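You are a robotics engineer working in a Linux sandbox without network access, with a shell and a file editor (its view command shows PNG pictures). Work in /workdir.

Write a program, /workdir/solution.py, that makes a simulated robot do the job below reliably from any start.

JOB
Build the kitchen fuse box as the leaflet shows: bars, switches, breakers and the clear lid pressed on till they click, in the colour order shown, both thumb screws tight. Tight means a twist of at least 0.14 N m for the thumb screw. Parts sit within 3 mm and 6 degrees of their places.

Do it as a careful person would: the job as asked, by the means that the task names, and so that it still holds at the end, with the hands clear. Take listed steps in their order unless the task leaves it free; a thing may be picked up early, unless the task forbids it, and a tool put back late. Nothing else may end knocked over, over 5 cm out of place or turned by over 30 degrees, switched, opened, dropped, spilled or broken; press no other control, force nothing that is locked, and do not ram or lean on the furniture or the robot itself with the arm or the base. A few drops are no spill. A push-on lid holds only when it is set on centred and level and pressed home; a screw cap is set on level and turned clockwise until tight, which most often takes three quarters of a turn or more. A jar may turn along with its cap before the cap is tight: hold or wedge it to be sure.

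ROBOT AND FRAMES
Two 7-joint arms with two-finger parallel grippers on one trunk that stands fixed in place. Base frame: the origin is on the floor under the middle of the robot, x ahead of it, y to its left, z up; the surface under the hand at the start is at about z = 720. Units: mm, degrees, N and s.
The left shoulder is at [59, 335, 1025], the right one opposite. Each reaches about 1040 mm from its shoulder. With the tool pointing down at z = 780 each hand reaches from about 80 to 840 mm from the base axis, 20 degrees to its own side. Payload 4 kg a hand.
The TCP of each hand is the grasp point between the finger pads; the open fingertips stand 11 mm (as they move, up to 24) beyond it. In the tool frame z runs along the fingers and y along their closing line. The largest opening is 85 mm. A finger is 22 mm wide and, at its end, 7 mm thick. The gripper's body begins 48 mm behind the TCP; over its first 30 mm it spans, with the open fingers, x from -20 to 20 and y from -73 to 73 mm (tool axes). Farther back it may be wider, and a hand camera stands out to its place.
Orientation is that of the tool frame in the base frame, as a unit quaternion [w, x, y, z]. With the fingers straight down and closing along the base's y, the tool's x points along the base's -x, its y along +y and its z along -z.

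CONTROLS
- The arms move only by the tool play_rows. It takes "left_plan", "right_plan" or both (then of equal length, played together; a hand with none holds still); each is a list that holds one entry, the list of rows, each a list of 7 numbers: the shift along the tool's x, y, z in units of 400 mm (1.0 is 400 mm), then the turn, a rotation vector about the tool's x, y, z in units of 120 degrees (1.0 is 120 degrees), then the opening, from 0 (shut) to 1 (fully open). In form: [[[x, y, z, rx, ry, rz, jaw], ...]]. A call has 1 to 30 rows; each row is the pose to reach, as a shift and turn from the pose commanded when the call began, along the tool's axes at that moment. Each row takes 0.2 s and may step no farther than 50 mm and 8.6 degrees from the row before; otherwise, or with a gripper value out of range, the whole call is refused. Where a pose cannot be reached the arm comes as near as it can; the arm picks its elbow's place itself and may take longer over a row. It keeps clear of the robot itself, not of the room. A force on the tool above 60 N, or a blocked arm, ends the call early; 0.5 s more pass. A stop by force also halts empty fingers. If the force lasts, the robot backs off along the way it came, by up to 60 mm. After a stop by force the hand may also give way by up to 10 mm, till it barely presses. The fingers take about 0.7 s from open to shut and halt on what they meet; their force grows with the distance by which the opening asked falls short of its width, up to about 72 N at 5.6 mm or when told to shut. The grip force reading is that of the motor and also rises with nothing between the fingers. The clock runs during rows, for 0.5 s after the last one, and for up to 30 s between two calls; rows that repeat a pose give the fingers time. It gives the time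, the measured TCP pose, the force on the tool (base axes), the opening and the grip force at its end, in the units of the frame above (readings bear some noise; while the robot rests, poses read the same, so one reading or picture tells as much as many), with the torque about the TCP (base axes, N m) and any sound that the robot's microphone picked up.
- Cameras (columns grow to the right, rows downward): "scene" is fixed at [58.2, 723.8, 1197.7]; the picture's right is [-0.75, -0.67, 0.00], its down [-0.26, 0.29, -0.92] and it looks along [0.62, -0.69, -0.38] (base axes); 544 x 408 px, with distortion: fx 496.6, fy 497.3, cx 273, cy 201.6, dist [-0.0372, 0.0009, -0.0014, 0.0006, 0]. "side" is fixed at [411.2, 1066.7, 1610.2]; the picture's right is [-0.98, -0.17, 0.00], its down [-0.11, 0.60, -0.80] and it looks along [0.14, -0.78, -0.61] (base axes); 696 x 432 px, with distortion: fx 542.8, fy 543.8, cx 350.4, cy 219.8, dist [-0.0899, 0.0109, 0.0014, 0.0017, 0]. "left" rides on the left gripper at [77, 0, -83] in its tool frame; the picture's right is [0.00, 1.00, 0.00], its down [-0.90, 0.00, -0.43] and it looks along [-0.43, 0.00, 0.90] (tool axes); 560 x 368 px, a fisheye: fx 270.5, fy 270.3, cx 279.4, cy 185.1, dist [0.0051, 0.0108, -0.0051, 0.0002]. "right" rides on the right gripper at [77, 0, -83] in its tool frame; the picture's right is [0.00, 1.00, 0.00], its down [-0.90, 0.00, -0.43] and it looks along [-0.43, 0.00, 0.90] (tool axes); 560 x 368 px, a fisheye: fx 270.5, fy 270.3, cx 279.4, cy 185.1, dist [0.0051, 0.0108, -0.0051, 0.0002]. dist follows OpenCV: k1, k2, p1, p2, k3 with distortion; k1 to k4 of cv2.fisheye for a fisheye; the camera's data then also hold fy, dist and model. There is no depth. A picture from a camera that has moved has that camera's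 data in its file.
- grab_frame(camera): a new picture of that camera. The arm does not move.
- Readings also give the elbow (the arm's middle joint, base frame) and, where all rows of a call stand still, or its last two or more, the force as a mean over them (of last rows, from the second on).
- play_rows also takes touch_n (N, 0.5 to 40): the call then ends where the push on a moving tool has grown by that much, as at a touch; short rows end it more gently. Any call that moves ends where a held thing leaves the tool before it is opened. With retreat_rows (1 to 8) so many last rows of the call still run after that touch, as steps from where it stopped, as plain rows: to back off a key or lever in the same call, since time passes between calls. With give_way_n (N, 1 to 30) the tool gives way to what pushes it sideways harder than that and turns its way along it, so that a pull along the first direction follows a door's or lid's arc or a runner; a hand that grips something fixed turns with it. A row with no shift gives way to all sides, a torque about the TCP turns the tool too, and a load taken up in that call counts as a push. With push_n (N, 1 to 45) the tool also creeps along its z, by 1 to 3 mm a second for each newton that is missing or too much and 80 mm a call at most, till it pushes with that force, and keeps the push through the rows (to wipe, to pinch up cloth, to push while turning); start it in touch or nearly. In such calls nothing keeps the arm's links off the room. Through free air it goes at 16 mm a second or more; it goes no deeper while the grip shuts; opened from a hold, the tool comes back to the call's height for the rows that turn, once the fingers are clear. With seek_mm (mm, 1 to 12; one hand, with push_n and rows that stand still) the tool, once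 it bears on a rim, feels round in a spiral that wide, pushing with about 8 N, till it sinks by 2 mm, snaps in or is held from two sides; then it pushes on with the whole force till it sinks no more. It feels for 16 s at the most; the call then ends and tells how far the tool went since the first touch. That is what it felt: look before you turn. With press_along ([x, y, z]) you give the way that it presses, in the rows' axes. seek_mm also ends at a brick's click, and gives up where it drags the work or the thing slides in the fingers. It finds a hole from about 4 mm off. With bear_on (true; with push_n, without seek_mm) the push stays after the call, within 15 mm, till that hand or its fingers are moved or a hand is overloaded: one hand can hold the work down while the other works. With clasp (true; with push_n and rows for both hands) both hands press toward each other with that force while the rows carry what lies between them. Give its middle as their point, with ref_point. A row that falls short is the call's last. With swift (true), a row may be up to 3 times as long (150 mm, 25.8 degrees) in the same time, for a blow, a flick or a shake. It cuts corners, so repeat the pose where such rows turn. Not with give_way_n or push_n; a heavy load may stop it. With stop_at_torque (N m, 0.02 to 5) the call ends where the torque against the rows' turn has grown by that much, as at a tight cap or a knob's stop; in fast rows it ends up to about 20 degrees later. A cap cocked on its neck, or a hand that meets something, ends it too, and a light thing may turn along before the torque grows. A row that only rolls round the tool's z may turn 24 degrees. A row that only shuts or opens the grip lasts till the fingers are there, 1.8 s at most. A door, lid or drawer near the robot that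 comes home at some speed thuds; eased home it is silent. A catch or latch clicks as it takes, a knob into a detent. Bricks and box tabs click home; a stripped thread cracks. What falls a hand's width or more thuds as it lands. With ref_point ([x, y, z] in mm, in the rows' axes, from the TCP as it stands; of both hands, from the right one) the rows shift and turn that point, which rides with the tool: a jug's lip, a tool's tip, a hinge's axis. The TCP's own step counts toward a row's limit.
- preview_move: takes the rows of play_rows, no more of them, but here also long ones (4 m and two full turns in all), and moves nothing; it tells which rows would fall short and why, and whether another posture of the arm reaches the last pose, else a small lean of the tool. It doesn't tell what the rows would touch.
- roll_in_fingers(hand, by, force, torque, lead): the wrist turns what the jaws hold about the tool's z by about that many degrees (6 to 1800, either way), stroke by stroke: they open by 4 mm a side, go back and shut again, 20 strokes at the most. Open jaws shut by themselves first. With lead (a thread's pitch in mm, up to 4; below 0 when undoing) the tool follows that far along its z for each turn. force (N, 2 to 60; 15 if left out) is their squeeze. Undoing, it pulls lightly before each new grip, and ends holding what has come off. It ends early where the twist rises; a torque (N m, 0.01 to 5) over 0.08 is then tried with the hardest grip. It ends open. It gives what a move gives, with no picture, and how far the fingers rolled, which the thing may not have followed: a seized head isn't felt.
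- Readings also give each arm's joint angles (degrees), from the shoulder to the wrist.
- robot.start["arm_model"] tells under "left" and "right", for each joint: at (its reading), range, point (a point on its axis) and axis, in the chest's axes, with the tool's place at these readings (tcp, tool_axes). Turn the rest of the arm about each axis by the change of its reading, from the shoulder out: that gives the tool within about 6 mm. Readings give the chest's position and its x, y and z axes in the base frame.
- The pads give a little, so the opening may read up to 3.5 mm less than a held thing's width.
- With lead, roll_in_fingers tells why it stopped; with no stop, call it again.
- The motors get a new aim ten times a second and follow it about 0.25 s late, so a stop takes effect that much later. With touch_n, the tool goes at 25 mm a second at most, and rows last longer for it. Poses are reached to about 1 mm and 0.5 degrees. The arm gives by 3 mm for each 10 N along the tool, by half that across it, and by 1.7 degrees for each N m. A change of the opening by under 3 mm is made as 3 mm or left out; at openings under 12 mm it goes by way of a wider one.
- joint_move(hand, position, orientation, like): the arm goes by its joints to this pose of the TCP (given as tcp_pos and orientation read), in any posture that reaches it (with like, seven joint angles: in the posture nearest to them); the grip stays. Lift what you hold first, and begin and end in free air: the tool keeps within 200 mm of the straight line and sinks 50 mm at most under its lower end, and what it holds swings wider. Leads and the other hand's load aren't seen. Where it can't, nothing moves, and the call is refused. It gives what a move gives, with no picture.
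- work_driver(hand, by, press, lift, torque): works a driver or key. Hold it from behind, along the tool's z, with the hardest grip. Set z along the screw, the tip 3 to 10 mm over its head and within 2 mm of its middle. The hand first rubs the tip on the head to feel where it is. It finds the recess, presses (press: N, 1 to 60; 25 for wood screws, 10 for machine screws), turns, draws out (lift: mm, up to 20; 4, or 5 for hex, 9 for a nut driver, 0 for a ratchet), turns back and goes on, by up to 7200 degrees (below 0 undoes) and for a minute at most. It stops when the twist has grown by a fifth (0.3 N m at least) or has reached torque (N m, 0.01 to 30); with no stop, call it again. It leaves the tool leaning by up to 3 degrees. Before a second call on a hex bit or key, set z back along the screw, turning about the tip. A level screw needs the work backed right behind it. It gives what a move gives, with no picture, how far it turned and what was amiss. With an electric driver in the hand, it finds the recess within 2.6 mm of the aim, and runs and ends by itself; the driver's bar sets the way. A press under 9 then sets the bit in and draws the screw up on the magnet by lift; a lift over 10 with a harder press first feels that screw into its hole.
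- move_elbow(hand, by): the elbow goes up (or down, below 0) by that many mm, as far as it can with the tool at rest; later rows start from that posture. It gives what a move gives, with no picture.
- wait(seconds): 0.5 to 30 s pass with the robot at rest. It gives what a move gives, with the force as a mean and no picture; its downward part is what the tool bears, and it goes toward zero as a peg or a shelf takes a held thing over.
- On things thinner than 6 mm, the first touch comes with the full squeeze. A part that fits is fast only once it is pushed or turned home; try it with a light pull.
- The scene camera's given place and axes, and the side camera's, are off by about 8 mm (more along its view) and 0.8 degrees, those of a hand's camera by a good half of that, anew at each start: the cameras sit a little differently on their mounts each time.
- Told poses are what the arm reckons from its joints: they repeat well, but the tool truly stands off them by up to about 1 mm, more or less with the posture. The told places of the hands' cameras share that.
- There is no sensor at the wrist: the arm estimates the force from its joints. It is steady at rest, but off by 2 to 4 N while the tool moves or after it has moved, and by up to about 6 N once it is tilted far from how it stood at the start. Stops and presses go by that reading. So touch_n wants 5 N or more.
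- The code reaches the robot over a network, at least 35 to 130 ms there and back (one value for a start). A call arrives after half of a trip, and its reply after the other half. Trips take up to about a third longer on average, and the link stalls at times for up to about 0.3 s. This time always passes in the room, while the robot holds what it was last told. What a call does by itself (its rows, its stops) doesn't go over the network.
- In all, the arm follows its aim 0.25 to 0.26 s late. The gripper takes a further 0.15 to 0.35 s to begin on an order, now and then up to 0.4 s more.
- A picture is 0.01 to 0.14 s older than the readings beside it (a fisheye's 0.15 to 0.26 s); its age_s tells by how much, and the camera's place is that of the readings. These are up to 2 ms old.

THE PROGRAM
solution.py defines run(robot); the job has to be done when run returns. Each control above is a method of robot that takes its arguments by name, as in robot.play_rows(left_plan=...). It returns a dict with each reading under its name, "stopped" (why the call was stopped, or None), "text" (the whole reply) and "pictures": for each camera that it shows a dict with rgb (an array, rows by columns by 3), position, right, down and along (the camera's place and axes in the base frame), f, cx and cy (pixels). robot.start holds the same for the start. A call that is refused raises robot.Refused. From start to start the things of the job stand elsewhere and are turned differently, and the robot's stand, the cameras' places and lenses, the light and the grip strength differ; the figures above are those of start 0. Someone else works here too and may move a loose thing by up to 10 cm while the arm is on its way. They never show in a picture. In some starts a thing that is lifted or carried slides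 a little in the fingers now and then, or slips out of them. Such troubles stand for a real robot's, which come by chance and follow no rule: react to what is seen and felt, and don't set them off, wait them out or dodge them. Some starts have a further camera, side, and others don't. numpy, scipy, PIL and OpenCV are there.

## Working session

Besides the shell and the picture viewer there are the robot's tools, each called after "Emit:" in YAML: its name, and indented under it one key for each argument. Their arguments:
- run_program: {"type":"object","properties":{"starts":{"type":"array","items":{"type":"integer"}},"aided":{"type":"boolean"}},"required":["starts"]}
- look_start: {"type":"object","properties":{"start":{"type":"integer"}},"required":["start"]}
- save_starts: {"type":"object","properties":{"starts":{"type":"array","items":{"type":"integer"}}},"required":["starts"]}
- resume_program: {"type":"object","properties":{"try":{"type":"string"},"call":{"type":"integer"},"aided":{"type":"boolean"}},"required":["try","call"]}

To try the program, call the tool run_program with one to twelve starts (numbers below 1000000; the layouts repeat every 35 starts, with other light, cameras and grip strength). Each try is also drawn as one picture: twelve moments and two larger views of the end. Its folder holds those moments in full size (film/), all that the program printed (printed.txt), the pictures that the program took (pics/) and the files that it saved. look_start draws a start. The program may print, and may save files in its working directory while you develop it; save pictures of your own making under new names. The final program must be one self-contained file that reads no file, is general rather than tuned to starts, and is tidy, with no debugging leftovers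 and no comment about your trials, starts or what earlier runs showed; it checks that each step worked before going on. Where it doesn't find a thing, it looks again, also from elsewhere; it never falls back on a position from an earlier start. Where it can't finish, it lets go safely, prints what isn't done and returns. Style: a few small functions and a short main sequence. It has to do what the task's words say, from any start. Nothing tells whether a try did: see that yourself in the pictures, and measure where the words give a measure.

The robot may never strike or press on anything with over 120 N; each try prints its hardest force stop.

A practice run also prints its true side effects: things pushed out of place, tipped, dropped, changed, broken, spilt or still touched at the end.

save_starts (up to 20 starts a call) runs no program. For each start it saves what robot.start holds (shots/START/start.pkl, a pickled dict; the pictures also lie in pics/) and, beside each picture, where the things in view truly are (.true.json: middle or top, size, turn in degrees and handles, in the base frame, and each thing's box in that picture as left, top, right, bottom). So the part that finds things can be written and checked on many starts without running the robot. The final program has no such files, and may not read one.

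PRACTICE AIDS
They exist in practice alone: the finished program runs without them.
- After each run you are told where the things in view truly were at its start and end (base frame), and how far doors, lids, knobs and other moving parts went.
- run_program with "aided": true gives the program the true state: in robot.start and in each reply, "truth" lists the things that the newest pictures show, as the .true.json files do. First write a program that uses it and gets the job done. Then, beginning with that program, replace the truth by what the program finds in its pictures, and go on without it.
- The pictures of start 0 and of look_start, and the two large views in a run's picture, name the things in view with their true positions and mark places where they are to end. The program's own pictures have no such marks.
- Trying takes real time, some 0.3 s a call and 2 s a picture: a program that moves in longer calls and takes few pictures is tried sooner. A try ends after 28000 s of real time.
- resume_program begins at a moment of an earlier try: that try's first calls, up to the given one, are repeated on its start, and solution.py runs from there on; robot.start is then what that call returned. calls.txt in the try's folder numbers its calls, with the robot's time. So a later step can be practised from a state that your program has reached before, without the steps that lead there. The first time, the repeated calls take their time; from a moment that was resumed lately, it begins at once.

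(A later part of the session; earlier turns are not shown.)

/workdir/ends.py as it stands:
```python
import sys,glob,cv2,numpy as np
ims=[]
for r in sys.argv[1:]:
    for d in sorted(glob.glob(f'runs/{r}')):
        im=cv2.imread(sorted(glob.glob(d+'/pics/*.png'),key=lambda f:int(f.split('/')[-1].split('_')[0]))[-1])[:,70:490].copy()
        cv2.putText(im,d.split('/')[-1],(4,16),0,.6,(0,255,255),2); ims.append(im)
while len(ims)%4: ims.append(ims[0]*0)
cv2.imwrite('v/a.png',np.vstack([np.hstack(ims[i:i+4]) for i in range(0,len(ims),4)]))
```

Emit:
run_program:
  starts: [140,141,145,146,147,149,150,151,152,153,154,155]

```text
start 140: the program ran to its end; ended at 1967 s after 1012 calls; force stops 0; side effects: none; picture: runs/028_start140/film.png
truly, at the start (base frame, mm): cable grommet middle [535.0, 81.0, 746.0], turned 8.0 degrees; cable grommet middle [570.0, 158.0, 746.0], turned -134.0 degrees; cable grommet middle [540.0, -18.0, 746.0], turned -90.0 degrees; busbar middle [592.0, 30.0, 743.0], turned -90.0 degrees; fuse box cover middle [707.0, 293.0, 749.0], turned -90.0 degrees; blue neutral bar middle [516.0, -193.0, 737.0], turned 44.0 degrees; green earth bar middle [827.0, -308.0, 727.0], turned 100.0 degrees; main switch middle [755.0, -175.0, 770.0], turned -90.0 degrees; earth leakage switch middle [653.0, -300.0, 770.0], turned -90.0 degrees; purple breaker middle [755.0, -365.0, 770.0], turned -90.0 degrees; blue breaker middle [653.0, -165.0, 770.0], turned -90.0 degrees; black breaker middle [755.0, -275.0, 770.0], turned -90.0 degrees; black breaker middle [653.0, -235.0, 770.0], turned -90.0 degrees; orange breaker middle [653.0, -365.0, 770.0], turned -90.0 degrees; green breaker middle [755.0, -230.0, 770.0], turned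 -90.0 degrees; blank module middle [755.0, -320.0, 765.0], turned -90.0 degrees
truly, at the end (base frame, mm): cable grommet middle [790.0, 66.0, 757.0], turned -90.0 degrees; cable grommet middle [790.0, 11.0, 757.0], turned -90.0 degrees; cable grommet middle [790.0, -44.0, 757.0], turned -89.0 degrees; busbar middle [664.0, 39.0, 746.0], turned -90.0 degrees; fuse box cover middle [707.0, 11.0, 789.0], turned -90.0 degrees; blue neutral bar middle [763.0, 53.0, 749.0], turned 90.0 degrees; green earth bar middle [763.0, -31.0, 749.0], turned 90.0 degrees; main switch middle [707.0, -72.0, 776.0], turned -90.0 degrees; earth leakage switch middle [707.0, -35.0, 776.0], turned -90.0 degrees; purple breaker middle [707.0, -8.0, 776.0], turned -90.0 degrees; blue breaker middle [707.0, 11.0, 776.0], turned -90.0 degrees; black breaker middle [707.0, 48.0, 776.0], turned -90.0 degrees; black breaker middle [707.0, 29.0, 776.0], turned -90.0 degrees; orange breaker middle [707.0, 66.0, 776.0], turned -90.0 degrees; green breaker middle [707.0, 84.0, 776.0], turned -90.0 degrees; blank module middle [707.0, 103.0, 771.0], turned -90.0 degrees
Trouble: the blue bar was not grasped as planned
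Trouble: the clear lid does not click
The fuse box is built.
calls 1012 pics 125 t 1966.7 real 2844 cpu 242

start 141: the program ran to its end; ended at 2236 s after 1161 calls; force stops 0; side effects: none; picture: runs/028_start141/film.png
truly, at the start (base frame, mm): cable grommet middle [524.0, 231.0, 746.0], turned -123.0 degrees; cable grommet middle [540.0, 146.0, 746.0], turned -90.0 degrees; cable grommet middle [540.0, 82.0, 746.0], turned -90.0 degrees; busbar middle [592.0, 130.0, 743.0], turned -90.0 degrees; fuse box cover middle [707.0, 393.0, 749.0], turned -90.0 degrees; blue neutral bar middle [503.0, -131.0, 734.0], turned 86.0 degrees; green earth bar middle [519.0, -199.0, 738.0], turned -170.0 degrees; main switch middle [755.0, -75.0, 770.0], turned -90.0 degrees; earth leakage switch middle [653.0, -200.0, 770.0], turned -90.0 degrees; purple breaker middle [755.0, -265.0, 770.0], turned -90.0 degrees; blue breaker middle [653.0, -65.0, 770.0], turned -90.0 degrees; black breaker middle [755.0, -175.0, 770.0], turned -90.0 degrees; black breaker middle [653.0, -135.0, 770.0], turned -90.0 degrees; orange breaker middle [653.0, -265.0, 770.0], turned -90.0 degrees; green breaker middle [755.0, -130.0, 770.0], turned -90.0 degrees; blank module middle [755.0, -220.0, 765.0], turned -90.0 degrees
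truly, at the end (base frame, mm): cable grommet middle [791.0, 55.0, 757.0], turned -90.0 degrees; cable grommet middle [791.0, 110.0, 757.0], turned -90.0 degrees; cable grommet middle [791.0, 164.0, 757.0], turned -91.0 degrees; busbar middle [664.0, 138.0, 746.0], turned -90.0 degrees; fuse box cover middle [707.0, 110.0, 789.0], turned -90.0 degrees; blue neutral bar middle [764.0, 152.0, 749.0], turned 90.0 degrees; green earth bar middle [763.0, 68.0, 749.0], turned 90.0 degrees; main switch middle [707.0, 27.0, 776.0], turned -90.0 degrees; earth leakage switch middle [707.0, 64.0, 776.0], turned -90.0 degrees; purple breaker middle [707.0, 92.0, 776.0], turned -91.0 degrees; blue breaker middle [707.0, 110.0, 776.0], turned -90.0 degrees; black breaker middle [707.0, 147.0, 776.0], turned -90.0 degrees; black breaker middle [707.0, 128.0, 776.0], turned -90.0 degrees; orange breaker middle [708.0, 165.0, 776.0], turned -91.0 degrees; green breaker middle [708.0, 183.0, 776.0], turned -90.0 degrees; blank module middle [708.0, 202.0, 771.0], turned 89.0 degrees
Trouble: the green bar was not grasped as planned
Trouble: the busbar has slipped out of the fingers
Trouble: the green breaker has slipped out of the fingers
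Trouble: the blank module has slipped out of the fingers
Trouble: the thumb screw has slipped out of the fingers
Trouble: the clear lid is not where it was
The fuse box is built.
calls 1161 pics 154 t 2235.6 real 3004 cpu 287

start 145: the program ran to its end; ended at 2544 s after 1452 calls; force stops 0; side effects: none; picture: runs/028_start145/film.png
truly, at the start (base frame, mm): cable grommet middle [525.0, -9.0, 746.0], turned 103.0 degrees; cable grommet middle [540.0, -54.0, 746.0], turned -90.0 degrees; cable grommet middle [580.0, 39.0, 746.0], turned -166.0 degrees; busbar middle [592.0, -70.0, 743.0], turned -90.0 degrees; fuse box cover middle [707.0, 193.0, 749.0], turned -90.0 degrees; blue neutral bar middle [557.0, -315.0, 746.0], turned -90.0 degrees; green earth bar middle [530.0, -503.0, 739.0], turned 111.0 degrees; main switch middle [755.0, -275.0, 770.0], turned -90.0 degrees; earth leakage switch middle [653.0, -400.0, 770.0], turned -90.0 degrees; purple breaker middle [755.0, -465.0, 770.0], turned -90.0 degrees; blue breaker middle [653.0, -265.0, 770.0], turned -90.0 degrees; black breaker middle [755.0, -375.0, 770.0], turned -90.0 degrees; black breaker middle [653.0, -335.0, 770.0], turned -90.0 degrees; orange breaker middle [653.0, -465.0, 770.0], turned -90.0 degrees; green breaker middle [755.0, -330.0, 770.0], turned -90.0 degrees; blank module middle [755.0, -420.0, 765.0], turned -90.0 degrees
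truly, at the end (base frame, mm): cable grommet middle [790.0, -144.0, 757.0], turned 90.0 degrees; cable grommet middle [790.0, -90.0, 757.0], turned -90.0 degrees; cable grommet middle [790.0, -34.0, 757.0], turned -90.0 degrees; busbar middle [664.0, -61.0, 746.0], turned -90.0 degrees; fuse box cover middle [707.0, -89.0, 789.0], turned -90.0 degrees; blue neutral bar middle [762.0, -47.0, 749.0], turned -90.0 degrees; green earth bar middle [762.0, -131.0, 749.0], turned 90.0 degrees; main switch middle [706.0, -172.0, 776.0], turned -90.0 degrees; earth leakage switch middle [706.0, -135.0, 776.0], turned -90.0 degrees; purple breaker middle [706.0, -108.0, 776.0], turned -90.0 degrees; blue breaker middle [706.0, -89.0, 776.0], turned -90.0 degrees; black breaker middle [706.0, -52.0, 776.0], turned -90.0 degrees; black breaker middle [706.0, -71.0, 776.0], turned -90.0 degrees; orange breaker middle [706.0, -34.0, 776.0], turned -90.0 degrees; green breaker middle [706.0, -16.0, 776.0], turned -90.0 degrees; blank module middle [706.0, 3.0, 771.0], turned 90.0 degrees
Trouble: the clear lid is not where it was
Trouble: the clear lid has popped out again
Trouble: the clear lid is not free for the fingers
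Trouble: the clear lid is not free for the fingers
Trouble: the clear lid is not free for the fingers
Trouble: the clear lid is not free for the fingers
Trouble: the hand has no room with the clear lid
Trouble: the clear lid is not free for the fingers
Trouble: the clear lid is not free for the fingers
Trouble: the hand has no room with the clear lid
Not done: clear lid
calls 1452 pics 227 t 2544.1 real 3390 cpu 351

start 146: the program ran to its end; ended at 1768 s after 931 calls; force stops 0; side effects: none; picture: runs/028_start146/film.png
truly, at the start (base frame, mm): cable grommet middle [540.0, 160.0, 746.0], turned -90.0 degrees; cable grommet middle [540.0, 96.0, 746.0], turned -90.0 degrees; cable grommet middle [540.0, 32.0, 746.0], turned -90.0 degrees; busbar middle [592.0, 80.0, 743.0], turned -90.0 degrees; fuse box cover middle [707.0, 343.0, 749.0], turned -90.0 degrees; blue neutral bar middle [557.0, -136.0, 739.0], turned 111.0 degrees; green earth bar middle [565.0, -237.0, 739.0], turned -68.0 degrees; main switch middle [755.0, -125.0, 770.0], turned -90.0 degrees; earth leakage switch middle [653.0, -250.0, 770.0], turned -90.0 degrees; purple breaker middle [755.0, -315.0, 770.0], turned -90.0 degrees; blue breaker middle [653.0, -115.0, 770.0], turned -90.0 degrees; black breaker middle [755.0, -225.0, 770.0], turned -90.0 degrees; black breaker middle [653.0, -185.0, 770.0], turned -90.0 degrees; orange breaker middle [653.0, -315.0, 770.0], turned -90.0 degrees; green breaker middle [755.0, -180.0, 770.0], turned -90.0 degrees; blank module middle [508.0, -330.0, 738.0], turned -180.0 degrees
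truly, at the end (base frame, mm): cable grommet middle [791.0, 60.0, 757.0], turned -90.0 degrees; cable grommet middle [792.0, 115.0, 757.0], turned -90.0 degrees; cable grommet middle [791.0, 5.0, 757.0], turned -90.0 degrees; busbar middle [665.0, 88.0, 746.0], turned -90.0 degrees; fuse box cover middle [707.0, 60.0, 789.0], turned -90.0 degrees; blue neutral bar middle [764.0, 102.0, 749.0], turned 90.0 degrees; green earth bar middle [764.0, 18.0, 749.0], turned 90.0 degrees; main switch middle [708.0, -23.0, 776.0], turned -90.0 degrees; earth leakage switch middle [708.0, 14.0, 776.0], turned -90.0 degrees; purple breaker middle [708.0, 41.0, 776.0], turned -90.0 degrees; blue breaker middle [708.0, 60.0, 776.0], turned -90.0 degrees; black breaker middle [708.0, 78.0, 776.0], turned -90.0 degrees; black breaker middle [708.0, 97.0, 776.0], turned -90.0 degrees; orange breaker middle [708.0, 115.0, 776.0], turned -91.0 degrees; green breaker middle [708.0, 133.0, 776.0], turned -91.0 degrees; blank module middle [708.0, 152.0, 771.0], turned 89.0 degrees
Trouble: it found no way there; nothing moved
The fuse box is built.
calls 929 pics 117 t 1767.5 real 2471 cpu 203

start 147: the program ran to its end; ended at 1816 s after 927 calls; force stops 0; side effects: none; picture: runs/028_start147/film.png
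truly, at the start (base frame, mm): cable grommet middle [523.0, 104.0, 746.0], turned -156.0 degrees; cable grommet middle [540.0, -4.0, 746.0], turned -90.0 degrees; cable grommet middle [614.0, -248.0, 746.0], turned -12.0 degrees; busbar middle [592.0, -20.0, 743.0], turned -90.0 degrees; fuse box cover middle [707.0, 243.0, 749.0], turned -90.0 degrees; blue neutral bar middle [557.0, -265.0, 746.0], turned -90.0 degrees; green earth bar middle [539.0, -453.0, 739.0], turned 135.0 degrees; main switch middle [755.0, -225.0, 770.0], turned -90.0 degrees; earth leakage switch middle [653.0, -350.0, 770.0], turned -90.0 degrees; purple breaker middle [755.0, -415.0, 770.0], turned -90.0 degrees; blue breaker middle [653.0, -215.0, 770.0], turned -90.0 degrees; black breaker middle [755.0, -325.0, 770.0], turned -90.0 degrees; black breaker middle [653.0, -285.0, 770.0], turned -90.0 degrees; orange breaker middle [653.0, -415.0, 770.0], turned -90.0 degrees; green breaker middle [755.0, -280.0, 770.0], turned -90.0 degrees; blank module middle [755.0, -370.0, 765.0], turned -90.0 degrees
truly, at the end (base frame, mm): cable grommet middle [791.0, 16.0, 757.0], turned 90.0 degrees; cable grommet middle [791.0, -40.0, 757.0], turned -90.0 degrees; cable grommet middle [791.0, -95.0, 757.0], turned 90.0 degrees; busbar middle [664.0, -12.0, 746.0], turned -90.0 degrees; fuse box cover middle [707.0, -39.0, 789.0], turned -90.0 degrees; blue neutral bar middle [763.0, 2.0, 749.0], turned -90.0 degrees; green earth bar middle [763.0, -82.0, 749.0], turned 90.0 degrees; main switch middle [707.0, -122.0, 776.0], turned -90.0 degrees; earth leakage switch middle [707.0, -85.0, 776.0], turned -90.0 degrees; purple breaker middle [707.0, -58.0, 776.0], turned -90.0 degrees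; blue breaker middle [707.0, -39.0, 776.0], turned -90.0 degrees; black breaker middle [707.0, -3.0, 776.0], turned -90.0 degrees; black breaker middle [707.0, -21.0, 776.0], turned -90.0 degrees; orange breaker middle [707.0, 16.0, 776.0], turned -90.0 degrees; green breaker middle [707.0, 34.0, 776.0], turned -90.0 degrees; blank module middle [707.0, 53.0, 771.0], turned 90.0 degrees
The fuse box is built.
calls 927 pics 116 t 1815.5 real 2738 cpu 266

start 149: the program ran to its end; ended at 1844 s after 971 calls; force stops 0; side effects: none; picture: runs/028_start149/film.png
truly, at the start (base frame, mm): cable grommet middle [540.0, 160.0, 746.0], turned -90.0 degrees; cable grommet middle [540.0, 96.0, 746.0], turned -90.0 degrees; cable grommet middle [540.0, 32.0, 746.0], turned -90.0 degrees; busbar middle [592.0, 80.0, 743.0], turned -90.0 degrees; fuse box cover middle [748.0, 365.0, 749.0], turned 104.0 degrees; blue neutral bar middle [516.0, -158.0, 737.0], turned -28.0 degrees; green earth bar middle [585.0, -369.0, 731.0], turned -178.0 degrees; main switch middle [755.0, -125.0, 770.0], turned -90.0 degrees; earth leakage switch middle [533.0, -259.0, 750.0], turned -157.0 degrees; purple breaker middle [755.0, -315.0, 770.0], turned -90.0 degrees; blue breaker middle [653.0, -115.0, 770.0], turned -90.0 degrees; black breaker middle [755.0, -225.0, 770.0], turned -90.0 degrees; black breaker middle [653.0, -185.0, 770.0], turned -90.0 degrees; orange breaker middle [653.0, -315.0, 770.0], turned -90.0 degrees; green breaker middle [755.0, -180.0, 770.0], turned -90.0 degrees; blank module middle [755.0, -270.0, 765.0], turned -90.0 degrees
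truly, at the end (base frame, mm): cable grommet middle [791.0, 115.0, 757.0], turned -90.0 degrees; cable grommet middle [791.0, 5.0, 757.0], turned -90.0 degrees; cable grommet middle [791.0, 60.0, 757.0], turned -90.0 degrees; busbar middle [665.0, 88.0, 746.0], turned -90.0 degrees; fuse box cover middle [707.0, 60.0, 789.0], turned -90.0 degrees; blue neutral bar middle [764.0, 102.0, 749.0], turned 90.0 degrees; green earth bar middle [764.0, 18.0, 749.0], turned 90.0 degrees; main switch middle [707.0, -23.0, 776.0], turned -90.0 degrees; earth leakage switch middle [708.0, 14.0, 776.0], turned -90.0 degrees; purple breaker middle [708.0, 42.0, 776.0], turned -90.0 degrees; blue breaker middle [708.0, 60.0, 776.0], turned -90.0 degrees; black breaker middle [708.0, 97.0, 776.0], turned -90.0 degrees; black breaker middle [708.0, 78.0, 776.0], turned -90.0 degrees; orange breaker middle [708.0, 115.0, 776.0], turned -90.0 degrees; green breaker middle [708.0, 134.0, 776.0], turned -91.0 degrees; blank module middle [708.0, 152.0, 771.0], turned -90.0 degrees
Trouble: the grommet has slipped out of the fingers
Trouble: the black breaker has slipped out of the fingers
The fuse box is built.
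calls 971 pics 125 t 1843.8 real 2629 cpu 237

start 150: the program ran to its end; ended at 1791 s after 981 calls; force stops 0; side effects: none; picture: runs/028_start150/film.png
truly, at the start (base frame, mm): cable grommet middle [540.0, 110.0, 746.0], turned -90.0 degrees; cable grommet middle [540.0, 46.0, 746.0], turned -90.0 degrees; cable grommet middle [540.0, -18.0, 746.0], turned -90.0 degrees; busbar middle [592.0, 30.0, 743.0], turned -90.0 degrees; fuse box cover middle [749.0, 352.0, 747.0], turned -4.0 degrees; blue neutral bar middle [561.0, -198.0, 739.0], turned -142.0 degrees; green earth bar middle [517.0, -328.0, 737.0], turned 58.0 degrees; main switch middle [755.0, -175.0, 770.0], turned -90.0 degrees; earth leakage switch middle [653.0, -300.0, 770.0], turned -90.0 degrees; purple breaker middle [755.0, -365.0, 770.0], turned -90.0 degrees; blue breaker middle [653.0, -165.0, 770.0], turned -90.0 degrees; black breaker middle [755.0, -275.0, 770.0], turned -90.0 degrees; black breaker middle [653.0, -235.0, 770.0], turned -90.0 degrees; orange breaker middle [653.0, -365.0, 770.0], turned -90.0 degrees; green breaker middle [755.0, -230.0, 770.0], turned -90.0 degrees; blank module middle [780.0, -315.0, 765.0], turned -91.0 degrees
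truly, at the end (base frame, mm): cable grommet middle [791.0, 66.0, 757.0], turned -90.0 degrees; cable grommet middle [791.0, 11.0, 757.0], turned -90.0 degrees; cable grommet middle [791.0, -44.0, 757.0], turned -91.0 degrees; busbar middle [665.0, 38.0, 746.0], turned -90.0 degrees; fuse box cover middle [708.0, 11.0, 789.0], turned -90.0 degrees; blue neutral bar middle [763.0, 53.0, 749.0], turned 90.0 degrees; green earth bar middle [764.0, -31.0, 749.0], turned 90.0 degrees; main switch middle [708.0, -72.0, 776.0], turned -90.0 degrees; earth leakage switch middle [708.0, -35.0, 776.0], turned -90.0 degrees; purple breaker middle [708.0, -8.0, 776.0], turned -90.0 degrees; blue breaker middle [707.0, 11.0, 776.0], turned -90.0 degrees; black breaker middle [707.0, 47.0, 776.0], turned -90.0 degrees; black breaker middle [707.0, 29.0, 776.0], turned -90.0 degrees; orange breaker middle [707.0, 66.0, 776.0], turned -90.0 degrees; green breaker middle [707.0, 84.0, 776.0], turned -90.0 degrees; blank module middle [707.0, 103.0, 771.0], turned -90.0 degrees
Trouble: the busbar was not grasped as planned
The fuse box is built.
calls 981 pics 120 t 1790.7 real 2798 cpu 314

start 151: the program ran to its end; ended at 2443 s after 1277 calls; force stops 0; side effects: none; picture: runs/028_start151/film.png
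truly, at the start (base frame, mm): cable grommet middle [540.0, 110.0, 746.0], turned -90.0 degrees; cable grommet middle [566.0, -172.0, 746.0], turned 5.0 degrees; cable grommet middle [540.0, -18.0, 746.0], turned -90.0 degrees; busbar middle [592.0, 30.0, 743.0], turned -90.0 degrees; fuse box cover middle [707.0, 293.0, 749.0], turned -90.0 degrees; blue neutral bar middle [530.0, -201.0, 739.0], turned 90.0 degrees; green earth bar middle [535.0, -281.0, 739.0], turned 100.0 degrees; main switch middle [755.0, -175.0, 770.0], turned -90.0 degrees; earth leakage switch middle [639.0, -296.0, 750.0], turned 43.0 degrees; purple breaker middle [755.0, -365.0, 770.0], turned -90.0 degrees; blue breaker middle [653.0, -165.0, 770.0], turned -90.0 degrees; black breaker middle [755.0, -275.0, 770.0], turned -90.0 degrees; black breaker middle [653.0, -235.0, 770.0], turned -90.0 degrees; orange breaker middle [653.0, -365.0, 770.0], turned -90.0 degrees; green breaker middle [755.0, -230.0, 770.0], turned -90.0 degrees; blank module middle [755.0, -320.0, 765.0], turned -90.0 degrees
truly, at the end (base frame, mm): cable grommet middle [791.0, -45.0, 757.0], turned -90.0 degrees; cable grommet middle [791.0, 66.0, 757.0], turned 90.0 degrees; cable grommet middle [791.0, 10.0, 757.0], turned -90.0 degrees; busbar middle [664.0, 38.0, 746.0], turned -90.0 degrees; fuse box cover middle [707.0, 10.0, 789.0], turned -90.0 degrees; blue neutral bar middle [763.0, 52.0, 749.0], turned 90.0 degrees; green earth bar middle [763.0, -32.0, 749.0], turned 90.0 degrees; main switch middle [708.0, -73.0, 776.0], turned -90.0 degrees; earth leakage switch middle [707.0, -36.0, 776.0], turned -90.0 degrees; purple breaker middle [707.0, -8.0, 776.0], turned -90.0 degrees; blue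 breaker middle [707.0, 10.0, 776.0], turned -90.0 degrees; black breaker middle [707.0, 47.0, 776.0], turned -90.0 degrees; black breaker middle [707.0, 28.0, 776.0], turned -90.0 degrees; orange breaker middle [707.0, 65.0, 776.0], turned -90.0 degrees; green breaker middle [707.0, 84.0, 776.0], turned -90.0 degrees; blank module middle [707.0, 102.0, 771.0], turned -90.0 degrees
Trouble: it found no way there; nothing moved
Trouble: the thumb screw is not where it was
Trouble: the hand has no room with the thumb screw
Trouble: the thumb screw has slipped out of the fingers
Trouble: the thumb screw has moved
Trouble: the thumb screw was not grasped as planned
Trouble: the thumb screw does not get tight
Trouble: the thumb screw does not get tight
The fuse box is built.
calls 1275 pics 172 t 2443.0 real 3217 cpu 275

start 152: the program ran to its end; ended at 2857 s after 1450 calls; force stops 0; side effects: none; picture: runs/028_start152/film.png
truly, at the start (base frame, mm): cable grommet middle [540.0, 60.0, 746.0], turned -90.0 degrees; cable grommet middle [475.0, 240.0, 725.0], turned 134.0 degrees; cable grommet middle [493.0, -150.0, 725.0], turned 83.0 degrees; busbar middle [592.0, -20.0, 743.0], turned -90.0 degrees; fuse box cover middle [707.0, 243.0, 749.0], turned -90.0 degrees; blue neutral bar middle [557.0, -265.0, 746.0], turned -90.0 degrees; green earth bar middle [592.0, -335.0, 739.0], turned 145.0 degrees; main switch middle [755.0, -225.0, 770.0], turned -90.0 degrees; earth leakage switch middle [842.0, -448.0, 744.0], turned 0.0 degrees; purple breaker middle [755.0, -415.0, 770.0], turned -90.0 degrees; blue breaker middle [653.0, -215.0, 770.0], turned -90.0 degrees; black breaker middle [755.0, -325.0, 770.0], turned -90.0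 degrees; black breaker middle [653.0, -285.0, 770.0], turned -90.0 degrees; orange breaker middle [653.0, -415.0, 770.0], turned -90.0 degrees; green breaker middle [755.0, -280.0, 770.0], turned -90.0 degrees; blank module middle [755.0, -370.0, 765.0], turned -90.0 degrees
truly, at the end (base frame, mm): cable grommet middle [791.0, 15.0, 757.0], turned -90.0 degrees; cable grommet middle [791.0, -40.0, 757.0], turned -90.0 degrees; cable grommet middle [791.0, -95.0, 757.0], turned -90.0 degrees; busbar middle [665.0, -12.0, 746.0], turned -90.0 degrees; fuse box cover middle [707.0, -40.0, 789.0], turned -90.0 degrees; green earth bar middle [763.0, -82.0, 749.0], turned 90.0 degrees; main switch middle [707.0, -122.0, 776.0], turned -90.0 degrees; earth leakage switch middle [707.0, -86.0, 776.0], turned -90.0 degrees; purple breaker middle [707.0, -58.0, 776.0], turned -90.0 degrees; blue breaker middle [707.0, -40.0, 776.0], turned -90.0 degrees; black breaker middle [708.0, -3.0, 776.0], turned -90.0 degrees; black breaker middle [708.0, -21.0, 776.0], turned -90.0 degrees; orange breaker middle [708.0, 16.0, 776.0], turned -90.0 degrees; green breaker middle [708.0, 34.0, 776.0], turned -90.0 degrees; blank module middle [708.0, 52.0, 771.0], turned 90.0 degrees; thumb screw middle [772.0, 65.0, 792.0], turned 78.0 degrees
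Trouble: the blue bar has slipped out of the fingers
Trouble: the black breaker has slipped out of the fingers
Trouble: the black breaker was not grasped as planned
The fuse box is built.
calls 1450 pics 178 t 2856.8 real 3641 cpu 343

start 153: the program ran to its end; ended at 1882 s after 1040 calls; force stops 0; side effects: none; picture: runs/028_start153/film.png
truly, at the start (base frame, mm): cable grommet middle [540.0, 210.0, 746.0], turned -90.0 degrees; cable grommet middle [493.0, 52.0, 725.0], turned -88.0 degrees; cable grommet middle [565.0, 252.0, 746.0], turned 15.0 degrees; busbar middle [592.0, 130.0, 743.0], turned -90.0 degrees; fuse box cover middle [707.0, 393.0, 749.0], turned -90.0 degrees; blue neutral bar middle [590.0, -152.0, 739.0], turned 88.0 degrees; green earth bar middle [539.0, -199.0, 739.0], turned -14.0 degrees; main switch middle [755.0, -75.0, 770.0], turned -90.0 degrees; earth leakage switch middle [653.0, -200.0, 770.0], turned -90.0 degrees; purple breaker middle [755.0, -265.0, 770.0], turned -90.0 degrees; blue breaker middle [653.0, -65.0, 770.0], turned -90.0 degrees; black breaker middle [755.0, -175.0, 770.0], turned -90.0 degrees; black breaker middle [653.0, -135.0, 770.0], turned -90.0 degrees; orange breaker middle [653.0, -265.0, 770.0], turned -90.0 degrees; green breaker middle [755.0, -130.0, 770.0], turned -90.0 degrees; blank module middle [755.0, -220.0, 765.0], turned -90.0 degrees
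truly, at the end (base frame, mm): cable grommet middle [790.0, 110.0, 757.0], turned -90.0 degrees; cable grommet middle [790.0, 55.0, 757.0], turned 90.0 degrees; cable grommet middle [791.0, 165.0, 757.0], turned 90.0 degrees; busbar middle [664.0, 138.0, 746.0], turned -90.0 degrees; fuse box cover middle [707.0, 110.0, 789.0], turned -90.0 degrees; blue neutral bar middle [763.0, 152.0, 749.0], turned 90.0 degrees; green earth bar middle [763.0, 68.0, 749.0], turned 90.0 degrees; main switch middle [707.0, 28.0, 776.0], turned -90.0 degrees; earth leakage switch middle [707.0, 64.0, 776.0], turned -90.0 degrees; purple breaker middle [707.0, 92.0, 776.0], turned -90.0 degrees; blue breaker middle [707.0, 110.0, 776.0], turned -90.0 degrees; black breaker middle [707.0, 147.0, 776.0], turned -90.0 degrees; black breaker middle [707.0, 129.0, 776.0], turned -90.0 degrees; orange breaker middle [707.0, 166.0, 776.0], turned -90.0 degrees; green breaker middle [707.0, 184.0, 776.0], turned -90.0 degrees; blank module middle [707.0, 202.0, 771.0], turned 90.0 degrees
Trouble: the thumb screw has slipped out of the fingers
The fuse box is built.
calls 1040 pics 122 t 1882.2 real 2728 cpu 212

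start 154: the program ran to its end; ended at 2010 s after 1051 calls; force stops 0; side effects: none; picture: runs/028_start154/film.png
truly, at the start (base frame, mm): cable grommet middle [587.0, 381.0, 746.0], turned 152.0 degrees; cable grommet middle [540.0, 46.0, 746.0], turned -90.0 degrees; cable grommet middle [540.0, -18.0, 746.0], turned -90.0 degrees; busbar middle [592.0, 30.0, 743.0], turned -90.0 degrees; fuse box cover middle [707.0, 293.0, 749.0], turned -90.0 degrees; blue neutral bar middle [593.0, -204.0, 739.0], turned 5.0 degrees; green earth bar middle [547.0, -271.0, 739.0], turned -1.0 degrees; main switch middle [755.0, -175.0, 770.0], turned -90.0 degrees; earth leakage switch middle [546.0, -399.0, 750.0], turned -99.0 degrees; purple breaker middle [755.0, -365.0, 770.0], turned -90.0 degrees; blue breaker middle [653.0, -165.0, 770.0], turned -90.0 degrees; black breaker middle [755.0, -275.0, 770.0], turned -90.0 degrees; black breaker middle [653.0, -235.0, 770.0], turned -90.0 degrees; orange breaker middle [653.0, -365.0, 770.0], turned -90.0 degrees; green breaker middle [755.0, -230.0, 770.0], turned -90.0 degrees; blank module middle [755.0, -320.0, 765.0], turned -90.0 degrees
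truly, at the end (base frame, mm): cable grommet middle [790.0, 66.0, 757.0], turned -90.0 degrees; cable grommet middle [791.0, 11.0, 757.0], turned -90.0 degrees; cable grommet middle [791.0, -45.0, 757.0], turned -90.0 degrees; busbar middle [664.0, 38.0, 746.0], turned -90.0 degrees; fuse box cover middle [707.0, 10.0, 789.0], turned -90.0 degrees; blue neutral bar middle [763.0, 52.0, 749.0], turned 90.0 degrees; green earth bar middle [763.0, -32.0, 749.0], turned 90.0 degrees; main switch middle [707.0, -73.0, 776.0], turned -90.0 degrees; earth leakage switch middle [707.0, -36.0, 776.0], turned -90.0 degrees; purple breaker middle [707.0, -8.0, 776.0], turned -90.0 degrees; blue breaker middle [707.0, 10.0, 776.0], turned -90.0 degrees; black breaker middle [707.0, 47.0, 776.0], turned -90.0 degrees; black breaker middle [707.0, 29.0, 776.0], turned -90.0 degrees; orange breaker middle [707.0, 65.0, 776.0], turned -90.0 degrees; green breaker middle [707.0, 84.0, 776.0], turned -90.0 degrees; blank module middle [707.0, 102.0, 771.0], turned -90.0 degrees
Trouble: the blue bar is not free for the fingers
Trouble: it found no way there; nothing moved
The fuse box is built.
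calls 1049 pics 137 t 2009.6 real 2844 cpu 293

start 155: the program ran to its end; ended at 1738 s after 938 calls; force stops 0; side effects: none; picture: runs/028_start155/film.png
truly, at the start (base frame, mm): cable grommet middle [602.0, 154.0, 746.0], turned 89.0 degrees; cable grommet middle [497.0, -236.0, 725.0], turned -66.0 degrees; cable grommet middle [504.0, -28.0, 725.0], turned 105.0 degrees; busbar middle [592.0, 30.0, 743.0], turned -90.0 degrees; fuse box cover middle [707.0, 293.0, 749.0], turned -90.0 degrees; blue neutral bar middle [557.0, -215.0, 746.0], turned -90.0 degrees; green earth bar middle [612.0, -399.0, 739.0], turned -6.0 degrees; main switch middle [755.0, -175.0, 770.0], turned -90.0 degrees; earth leakage switch middle [653.0, -300.0, 770.0], turned -90.0 degrees; purple breaker middle [755.0, -365.0, 770.0], turned -90.0 degrees; blue breaker middle [653.0, -165.0, 770.0], turned -90.0 degrees; black breaker middle [755.0, -275.0, 770.0], turned -90.0 degrees; black breaker middle [653.0, -235.0, 770.0], turned -90.0 degrees; orange breaker middle [653.0, -365.0, 770.0], turned -90.0 degrees; green breaker middle [755.0, -230.0, 770.0], turned -90.0 degrees; blank module middle [755.0, -320.0, 765.0], turned -90.0 degrees
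truly, at the end (base frame, mm): cable grommet middle [790.0, 65.0, 757.0], turned 90.0 degrees; cable grommet middle [790.0, -45.0, 757.0], turned 90.0 degrees; cable grommet middle [790.0, 10.0, 757.0], turned -90.0 degrees; busbar middle [664.0, 38.0, 746.0], turned -90.0 degrees; fuse box cover middle [706.0, 11.0, 789.0], turned -90.0 degrees; blue neutral bar middle [762.0, 52.0, 749.0], turned -90.0 degrees; green earth bar middle [762.0, -32.0, 749.0], turned 90.0 degrees; main switch middle [706.0, -72.0, 776.0], turned -90.0 degrees; earth leakage switch middle [706.0, -36.0, 776.0], turned -90.0 degrees; purple breaker middle [706.0, -8.0, 776.0], turned -90.0 degrees; blue breaker middle [706.0, 10.0, 776.0], turned -90.0 degrees; black breaker middle [706.0, 47.0, 776.0], turned -90.0 degrees; black breaker middle [706.0, 29.0, 776.0], turned -90.0 degrees; orange breaker middle [706.0, 66.0, 776.0], turned -90.0 degrees; green breaker middle [706.0, 84.0, 776.0], turned -90.0 degrees; blank module middle [706.0, 102.0, 771.0], turned -90.0 degrees
The fuse box is built.
calls 937 pics 116 t 1737.7 real 2635 cpu 224
```

```bash
cd /workdir
python3 ends.py '028_*'; sed -n '/HOP clear lid/,$p' runs/028_start145/dev.txt | sed 's/ M \[[^]]*\]//' | grep -v "\. joint" | cut -c1-170 | head -70
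```

```text
[910 t1667 r2616] HOP clear lid [566.1 192.  746. ] up[-0. -0.  1.] yaw90 right w53 lean 15>15 cost 3.1 to [707.1 -90.9 806.5] up [0. 0. 1.]
[918 t1683 r2629] Trouble: the clear lid is not where it was
[918 t1683 r2629] search clear lid [566.1 192.  746. ] up[-0. -0.  1.] yaw90
[946 t1731 r2671]   found [658.9 161.7 746. ] up[-0.  0.  1.] yaw-87 0.64 
[946 t1731 r2671] HOP clear lid [658.9 161.7 746. ] up[-0.  0.  1.] yaw-87 right w53 lean 30>30 cost 4.3 to [707.1 -90.9 806.5] up [0. 0. 1.]
[953 t1747 r2682]   sight clear lid [ 1.8 -2.4 -0.6 -0.1 -0.  -0.1] [0.62, 0.62] 
[961 t1758 r2696]   load [-0.1 -0.2  1.  -0.2 -0.1  0.2] 0.46 w53.5 g[-0.5 -0.   0.9] 
[961 t1758 r2698]   box [-0.5, 0.73, -2.76, -0.03, -0.03, -0.03] [0.38, 0.37]
[965 t1763 r2704]   load [-0.1 -0.   0.2 -0.1  0.1  0. ] 0.47 w53.5 g[-0.5 -0.   0.9] 
[965 t1763 r2704]   box [-0.45, 0.59, -2.48, -0.03, -0.02, -0.04] [0.38, 0.38]
[967 t1768 r2710]    . play_ touch6 [706.3 -74.  817.6] F [-2.  -0.8  1.2] stopped in row 12 (right hand): touch
[967 t1768 r2710]   in at [-0.1 -0.1  1.2  0.  -0.  -0.1] release 0.0
[968 t1770 r2715]    . play_ push_25 [706.5 -74.6 816.3] F [-1.9 -3.5 27.2] heard: snap
[969 t1770 r2717]   pressed [ 0.1 -0.7 -0.1  0.1 -0.1 -0.1] True
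[972 t1774 r2726]    . play_  [703.6 -73.9 893. ] F [-0.3  0.   1.2] heard: pop
[974 t1776 r2728] Trouble: the clear lid has popped out again
[974 t1776 r2728] search clear lid [706.7 -90.9 803.9] up[0. 0. 1.] yaw90
[1051 t1906 r2839] stock True [('leaflet', array([939.2, -73.5, 849.3])), ('clutter', array([707.1, -90.9, 732. ])), ('cloth', array([ 636. , -651. ,  782.5]))] 
      clear lid [758.9 -81.7 800.8] up[-0.1  0.   1. ] yaw90 0.57
[1051 t1906 r2839]   found [758.9 -81.7 800.8] up[-0.1  0.   1. ] yaw90 0.57 
[1051 t1906 r2840] HOP clear lid [758.9 -81.7 800.8] up[-0.1  0.   1. ] yaw90 right w53 lean 60>60 cost 11.7 to [707.1 -90.9 806.5] up [0. 0. 1.]
[1056 t1922 r2850]   sight clear lid [ 3.6  3.7 -0.1 -0.  -0.  -0.1] [0.54, 0.55] 
[1058 t1926 r2854]    . play_ touch8 [764.8 -61.8 836.7] F [-2.8 -2.   2.5] stopped in row 10 (right hand): touch
[1058 t1926 r2854]   lower short 11.4
[1059 t1927 r2856] Trouble: the clear lid is not free for the fingers
[1114 t2003 r2918] stock True [('leaflet', array([939.2, -73.5, 849.3])), ('clutter', array([707.1, -90.9, 732. ])), ('cloth', array([ 636. , -651. ,  782.5]))] 
      clear lid [756.  -70.  804.6] up[ 0.1 -0.   1. ] yaw90 0.56
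[1114 t2003 r2919] HOP clear lid [756.  -70.  804.6] up[ 0.1 -0.   1. ] yaw90 right w53 lean 6>0 cost 8.5 to [707.1 -90.9 806.5] up [0. 0. 1.]
[1119 t2018 r2929]   sight clear lid [ 2.1 -6.8 -0.9  0.2  0.   0.1] [0.42, 0.54] 
[1121 t2021 r2932]    . play_ touch8 [ 754.4 -108.1  843.2] F [-1.8 -1.7  1.4] stopped in row 10 (right hand): touch
[1121 t2021 r2932]   lower short 12.2
[1122 t2022 r2934] Trouble: the clear lid is not free for the fingers
[1178 t2109 r3003] stock True [('leaflet', array([939.2, -73.5, 849.3])), ('clutter', array([707.1, -90.9, 732. ])), ('cloth', array([ 636. , -651. ,  782.5]))] 
      clear lid [ 762.  -159.2  800.7] up[0.1 0.  1. ] yaw-90 0.46
[1178 t2109 r3008] HOP clear lid [ 762.  -159.2  800.7] up[0.1 0.  1. ] yaw-90 right w78 lean 34>39 cost 8.8 to [ 600. -428.  746.] up [0. 0. 1.]
[1183 t2128 r3021]   sight clear lid [ 2.9 -0.2 -0.   0.   0.   0.2] [0.55, 0.54] 
[1185 t2132 r3026]    . play_ touch8 [ 769.9 -154.7  827.8] F [-0.7 -2.4  3.4] stopped in row 10 (right hand): touch
[1185 t2132 r3026]   lower short 5.9
[1186 t2133 r3027] Trouble: the clear lid is not free for the fingers
[1241 t2210 r3096] stock True [('leaflet', array([939.2, -73.5, 849.3])), ('clutter', array([707.1, -90.9, 732. ])), ('cloth', array([ 636. , -651. ,  782.5]))] 
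      clear lid [756.1 -92.9 812.2] up[0.1 0.1 1. ] yaw-90 0.50
[1241 t2210 r3097] HOP clear lid [756.1 -92.9 812.2] up[0.1 0.1 1. ] yaw-90 right w53 lean 42>45 cost 10.9 to [707.1 -90.9 806.5] up [0. 0. 1.]
[1246 t2225 r3108]   sight clear lid [4.9 3.3 0.4 0.  0.  0.5] [0.64, 0.64] 
[1248 t2229 r3113]    . play_ touch8 [762.4 -69.8 840.2] F [ 1.1 -0.7  0.8] stopped in row 10 (right hand): touch
[1248 t2229 r3113]   lower short 11.7
[1249 t2230 r3114] Trouble: the clear lid is not free for the fingers
[1307 t2308 r3183] stock True [('leaflet', array([939.2, -73.5, 849.3])), ('clutter', array([707.1, -90.9, 732. ])), ('cloth', array([ 636. , -651. ,  782.5]))] 
      clear lid [757.8 -90.4 802.7] up[0.2 0.  1. ] yaw-90 0.51
[1307 t2308 r3185] HOP clear lid [757.8 -90.4 802.7] up[0.2 0.  1. ] yaw-90 right w53 lean 58>60 cost 17.7 to [707.1 -90.9 806.5] up [0. 0. 1.]
[1310 t2317 r3192]   sight clear lid [ 4.5 -0.1 -0.  -0.   0.   0.6] [0.59, 0.58] 
[1310 t2317 r3192] Trouble: the hand has no room with the clear lid
[1310 t2317 r3197] HOP clear lid [762.3 -90.6 802.7] up[0.2 0.  1. ] yaw-90 left w75 lean 35>39 cost 7.7 to [600. 148. 746.] up [0. 0. 1.]
[1316 t2333 r3209]   sight clear lid [-2.3 -0.4 -0.  -0.  -0.  -0.4] [0.59, 0.59] 
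[1318 t2338 r3214]    . play_ touch8 [760.2 -94.3 838. ] F [0.4 1.2 2.1] stopped in row 10 (left hand): touch
[1318 t2338 r3214]   lower short 11.6
[1319 t2339 r3215] Trouble: the clear lid is not free for the fingers
[1374 t2417 r3283] stock True [('leaflet', array([939.2, -73.5, 849.3])), ('clutter', array([707.1, -90.9, 732. ])), ('cloth', array([ 636. , -651. ,  782.5]))] 
      clear lid [760.  -88.  805.2] up[0.1 0.1 1. ] yaw-90 0.46
[1374 t2417 r3283] HOP clear lid [760.  -88.  805.2] up[0.1 0.1 1. ] yaw-90 right w53 lean 57>60 cost 17.4 to [707.1 -90.9 806.5] up [0. 0. 1.]
[1379 t2430 r3293]   sight clear lid [ 2.8  0.1 -0.  -0.  -0.   0.5] [0.61, 0.6] 
[1381 t2434 r3297]   lower short 7.2
[1382 t2435 r3299] Trouble: the clear lid is not free for the fingers
[1441 t2521 r3371] stock True [('leaflet', array([939.2, -73.5, 849.3])), ('clutter', array([707.1, -90.9, 732. ])), ('cloth', array([ 636. , -651. ,  782.5]))] 
      clear lid [757.9 -89.5 805.4] up[0.2 0.1 1. ] yaw-91 0.49
[1441 t2521 r3373] HOP clear lid [757.9 -89.5 805.4] up[0.2 0.1 1. ] yaw-91 right w53 lean 56>60 cost 19.5 to [707.1 -90.9 806.5] up [0. 0. 1.]
[1446 t2535 r3383]   sight clear lid [ 4.5  1.6 -0.1 -0.1  0.   0.9] [0.57, 0.59] 
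[1446 t2535 r3383] Trouble: the hand has no room with the clear lid
[1452 t2544 r3390] Not done: clear lid
```

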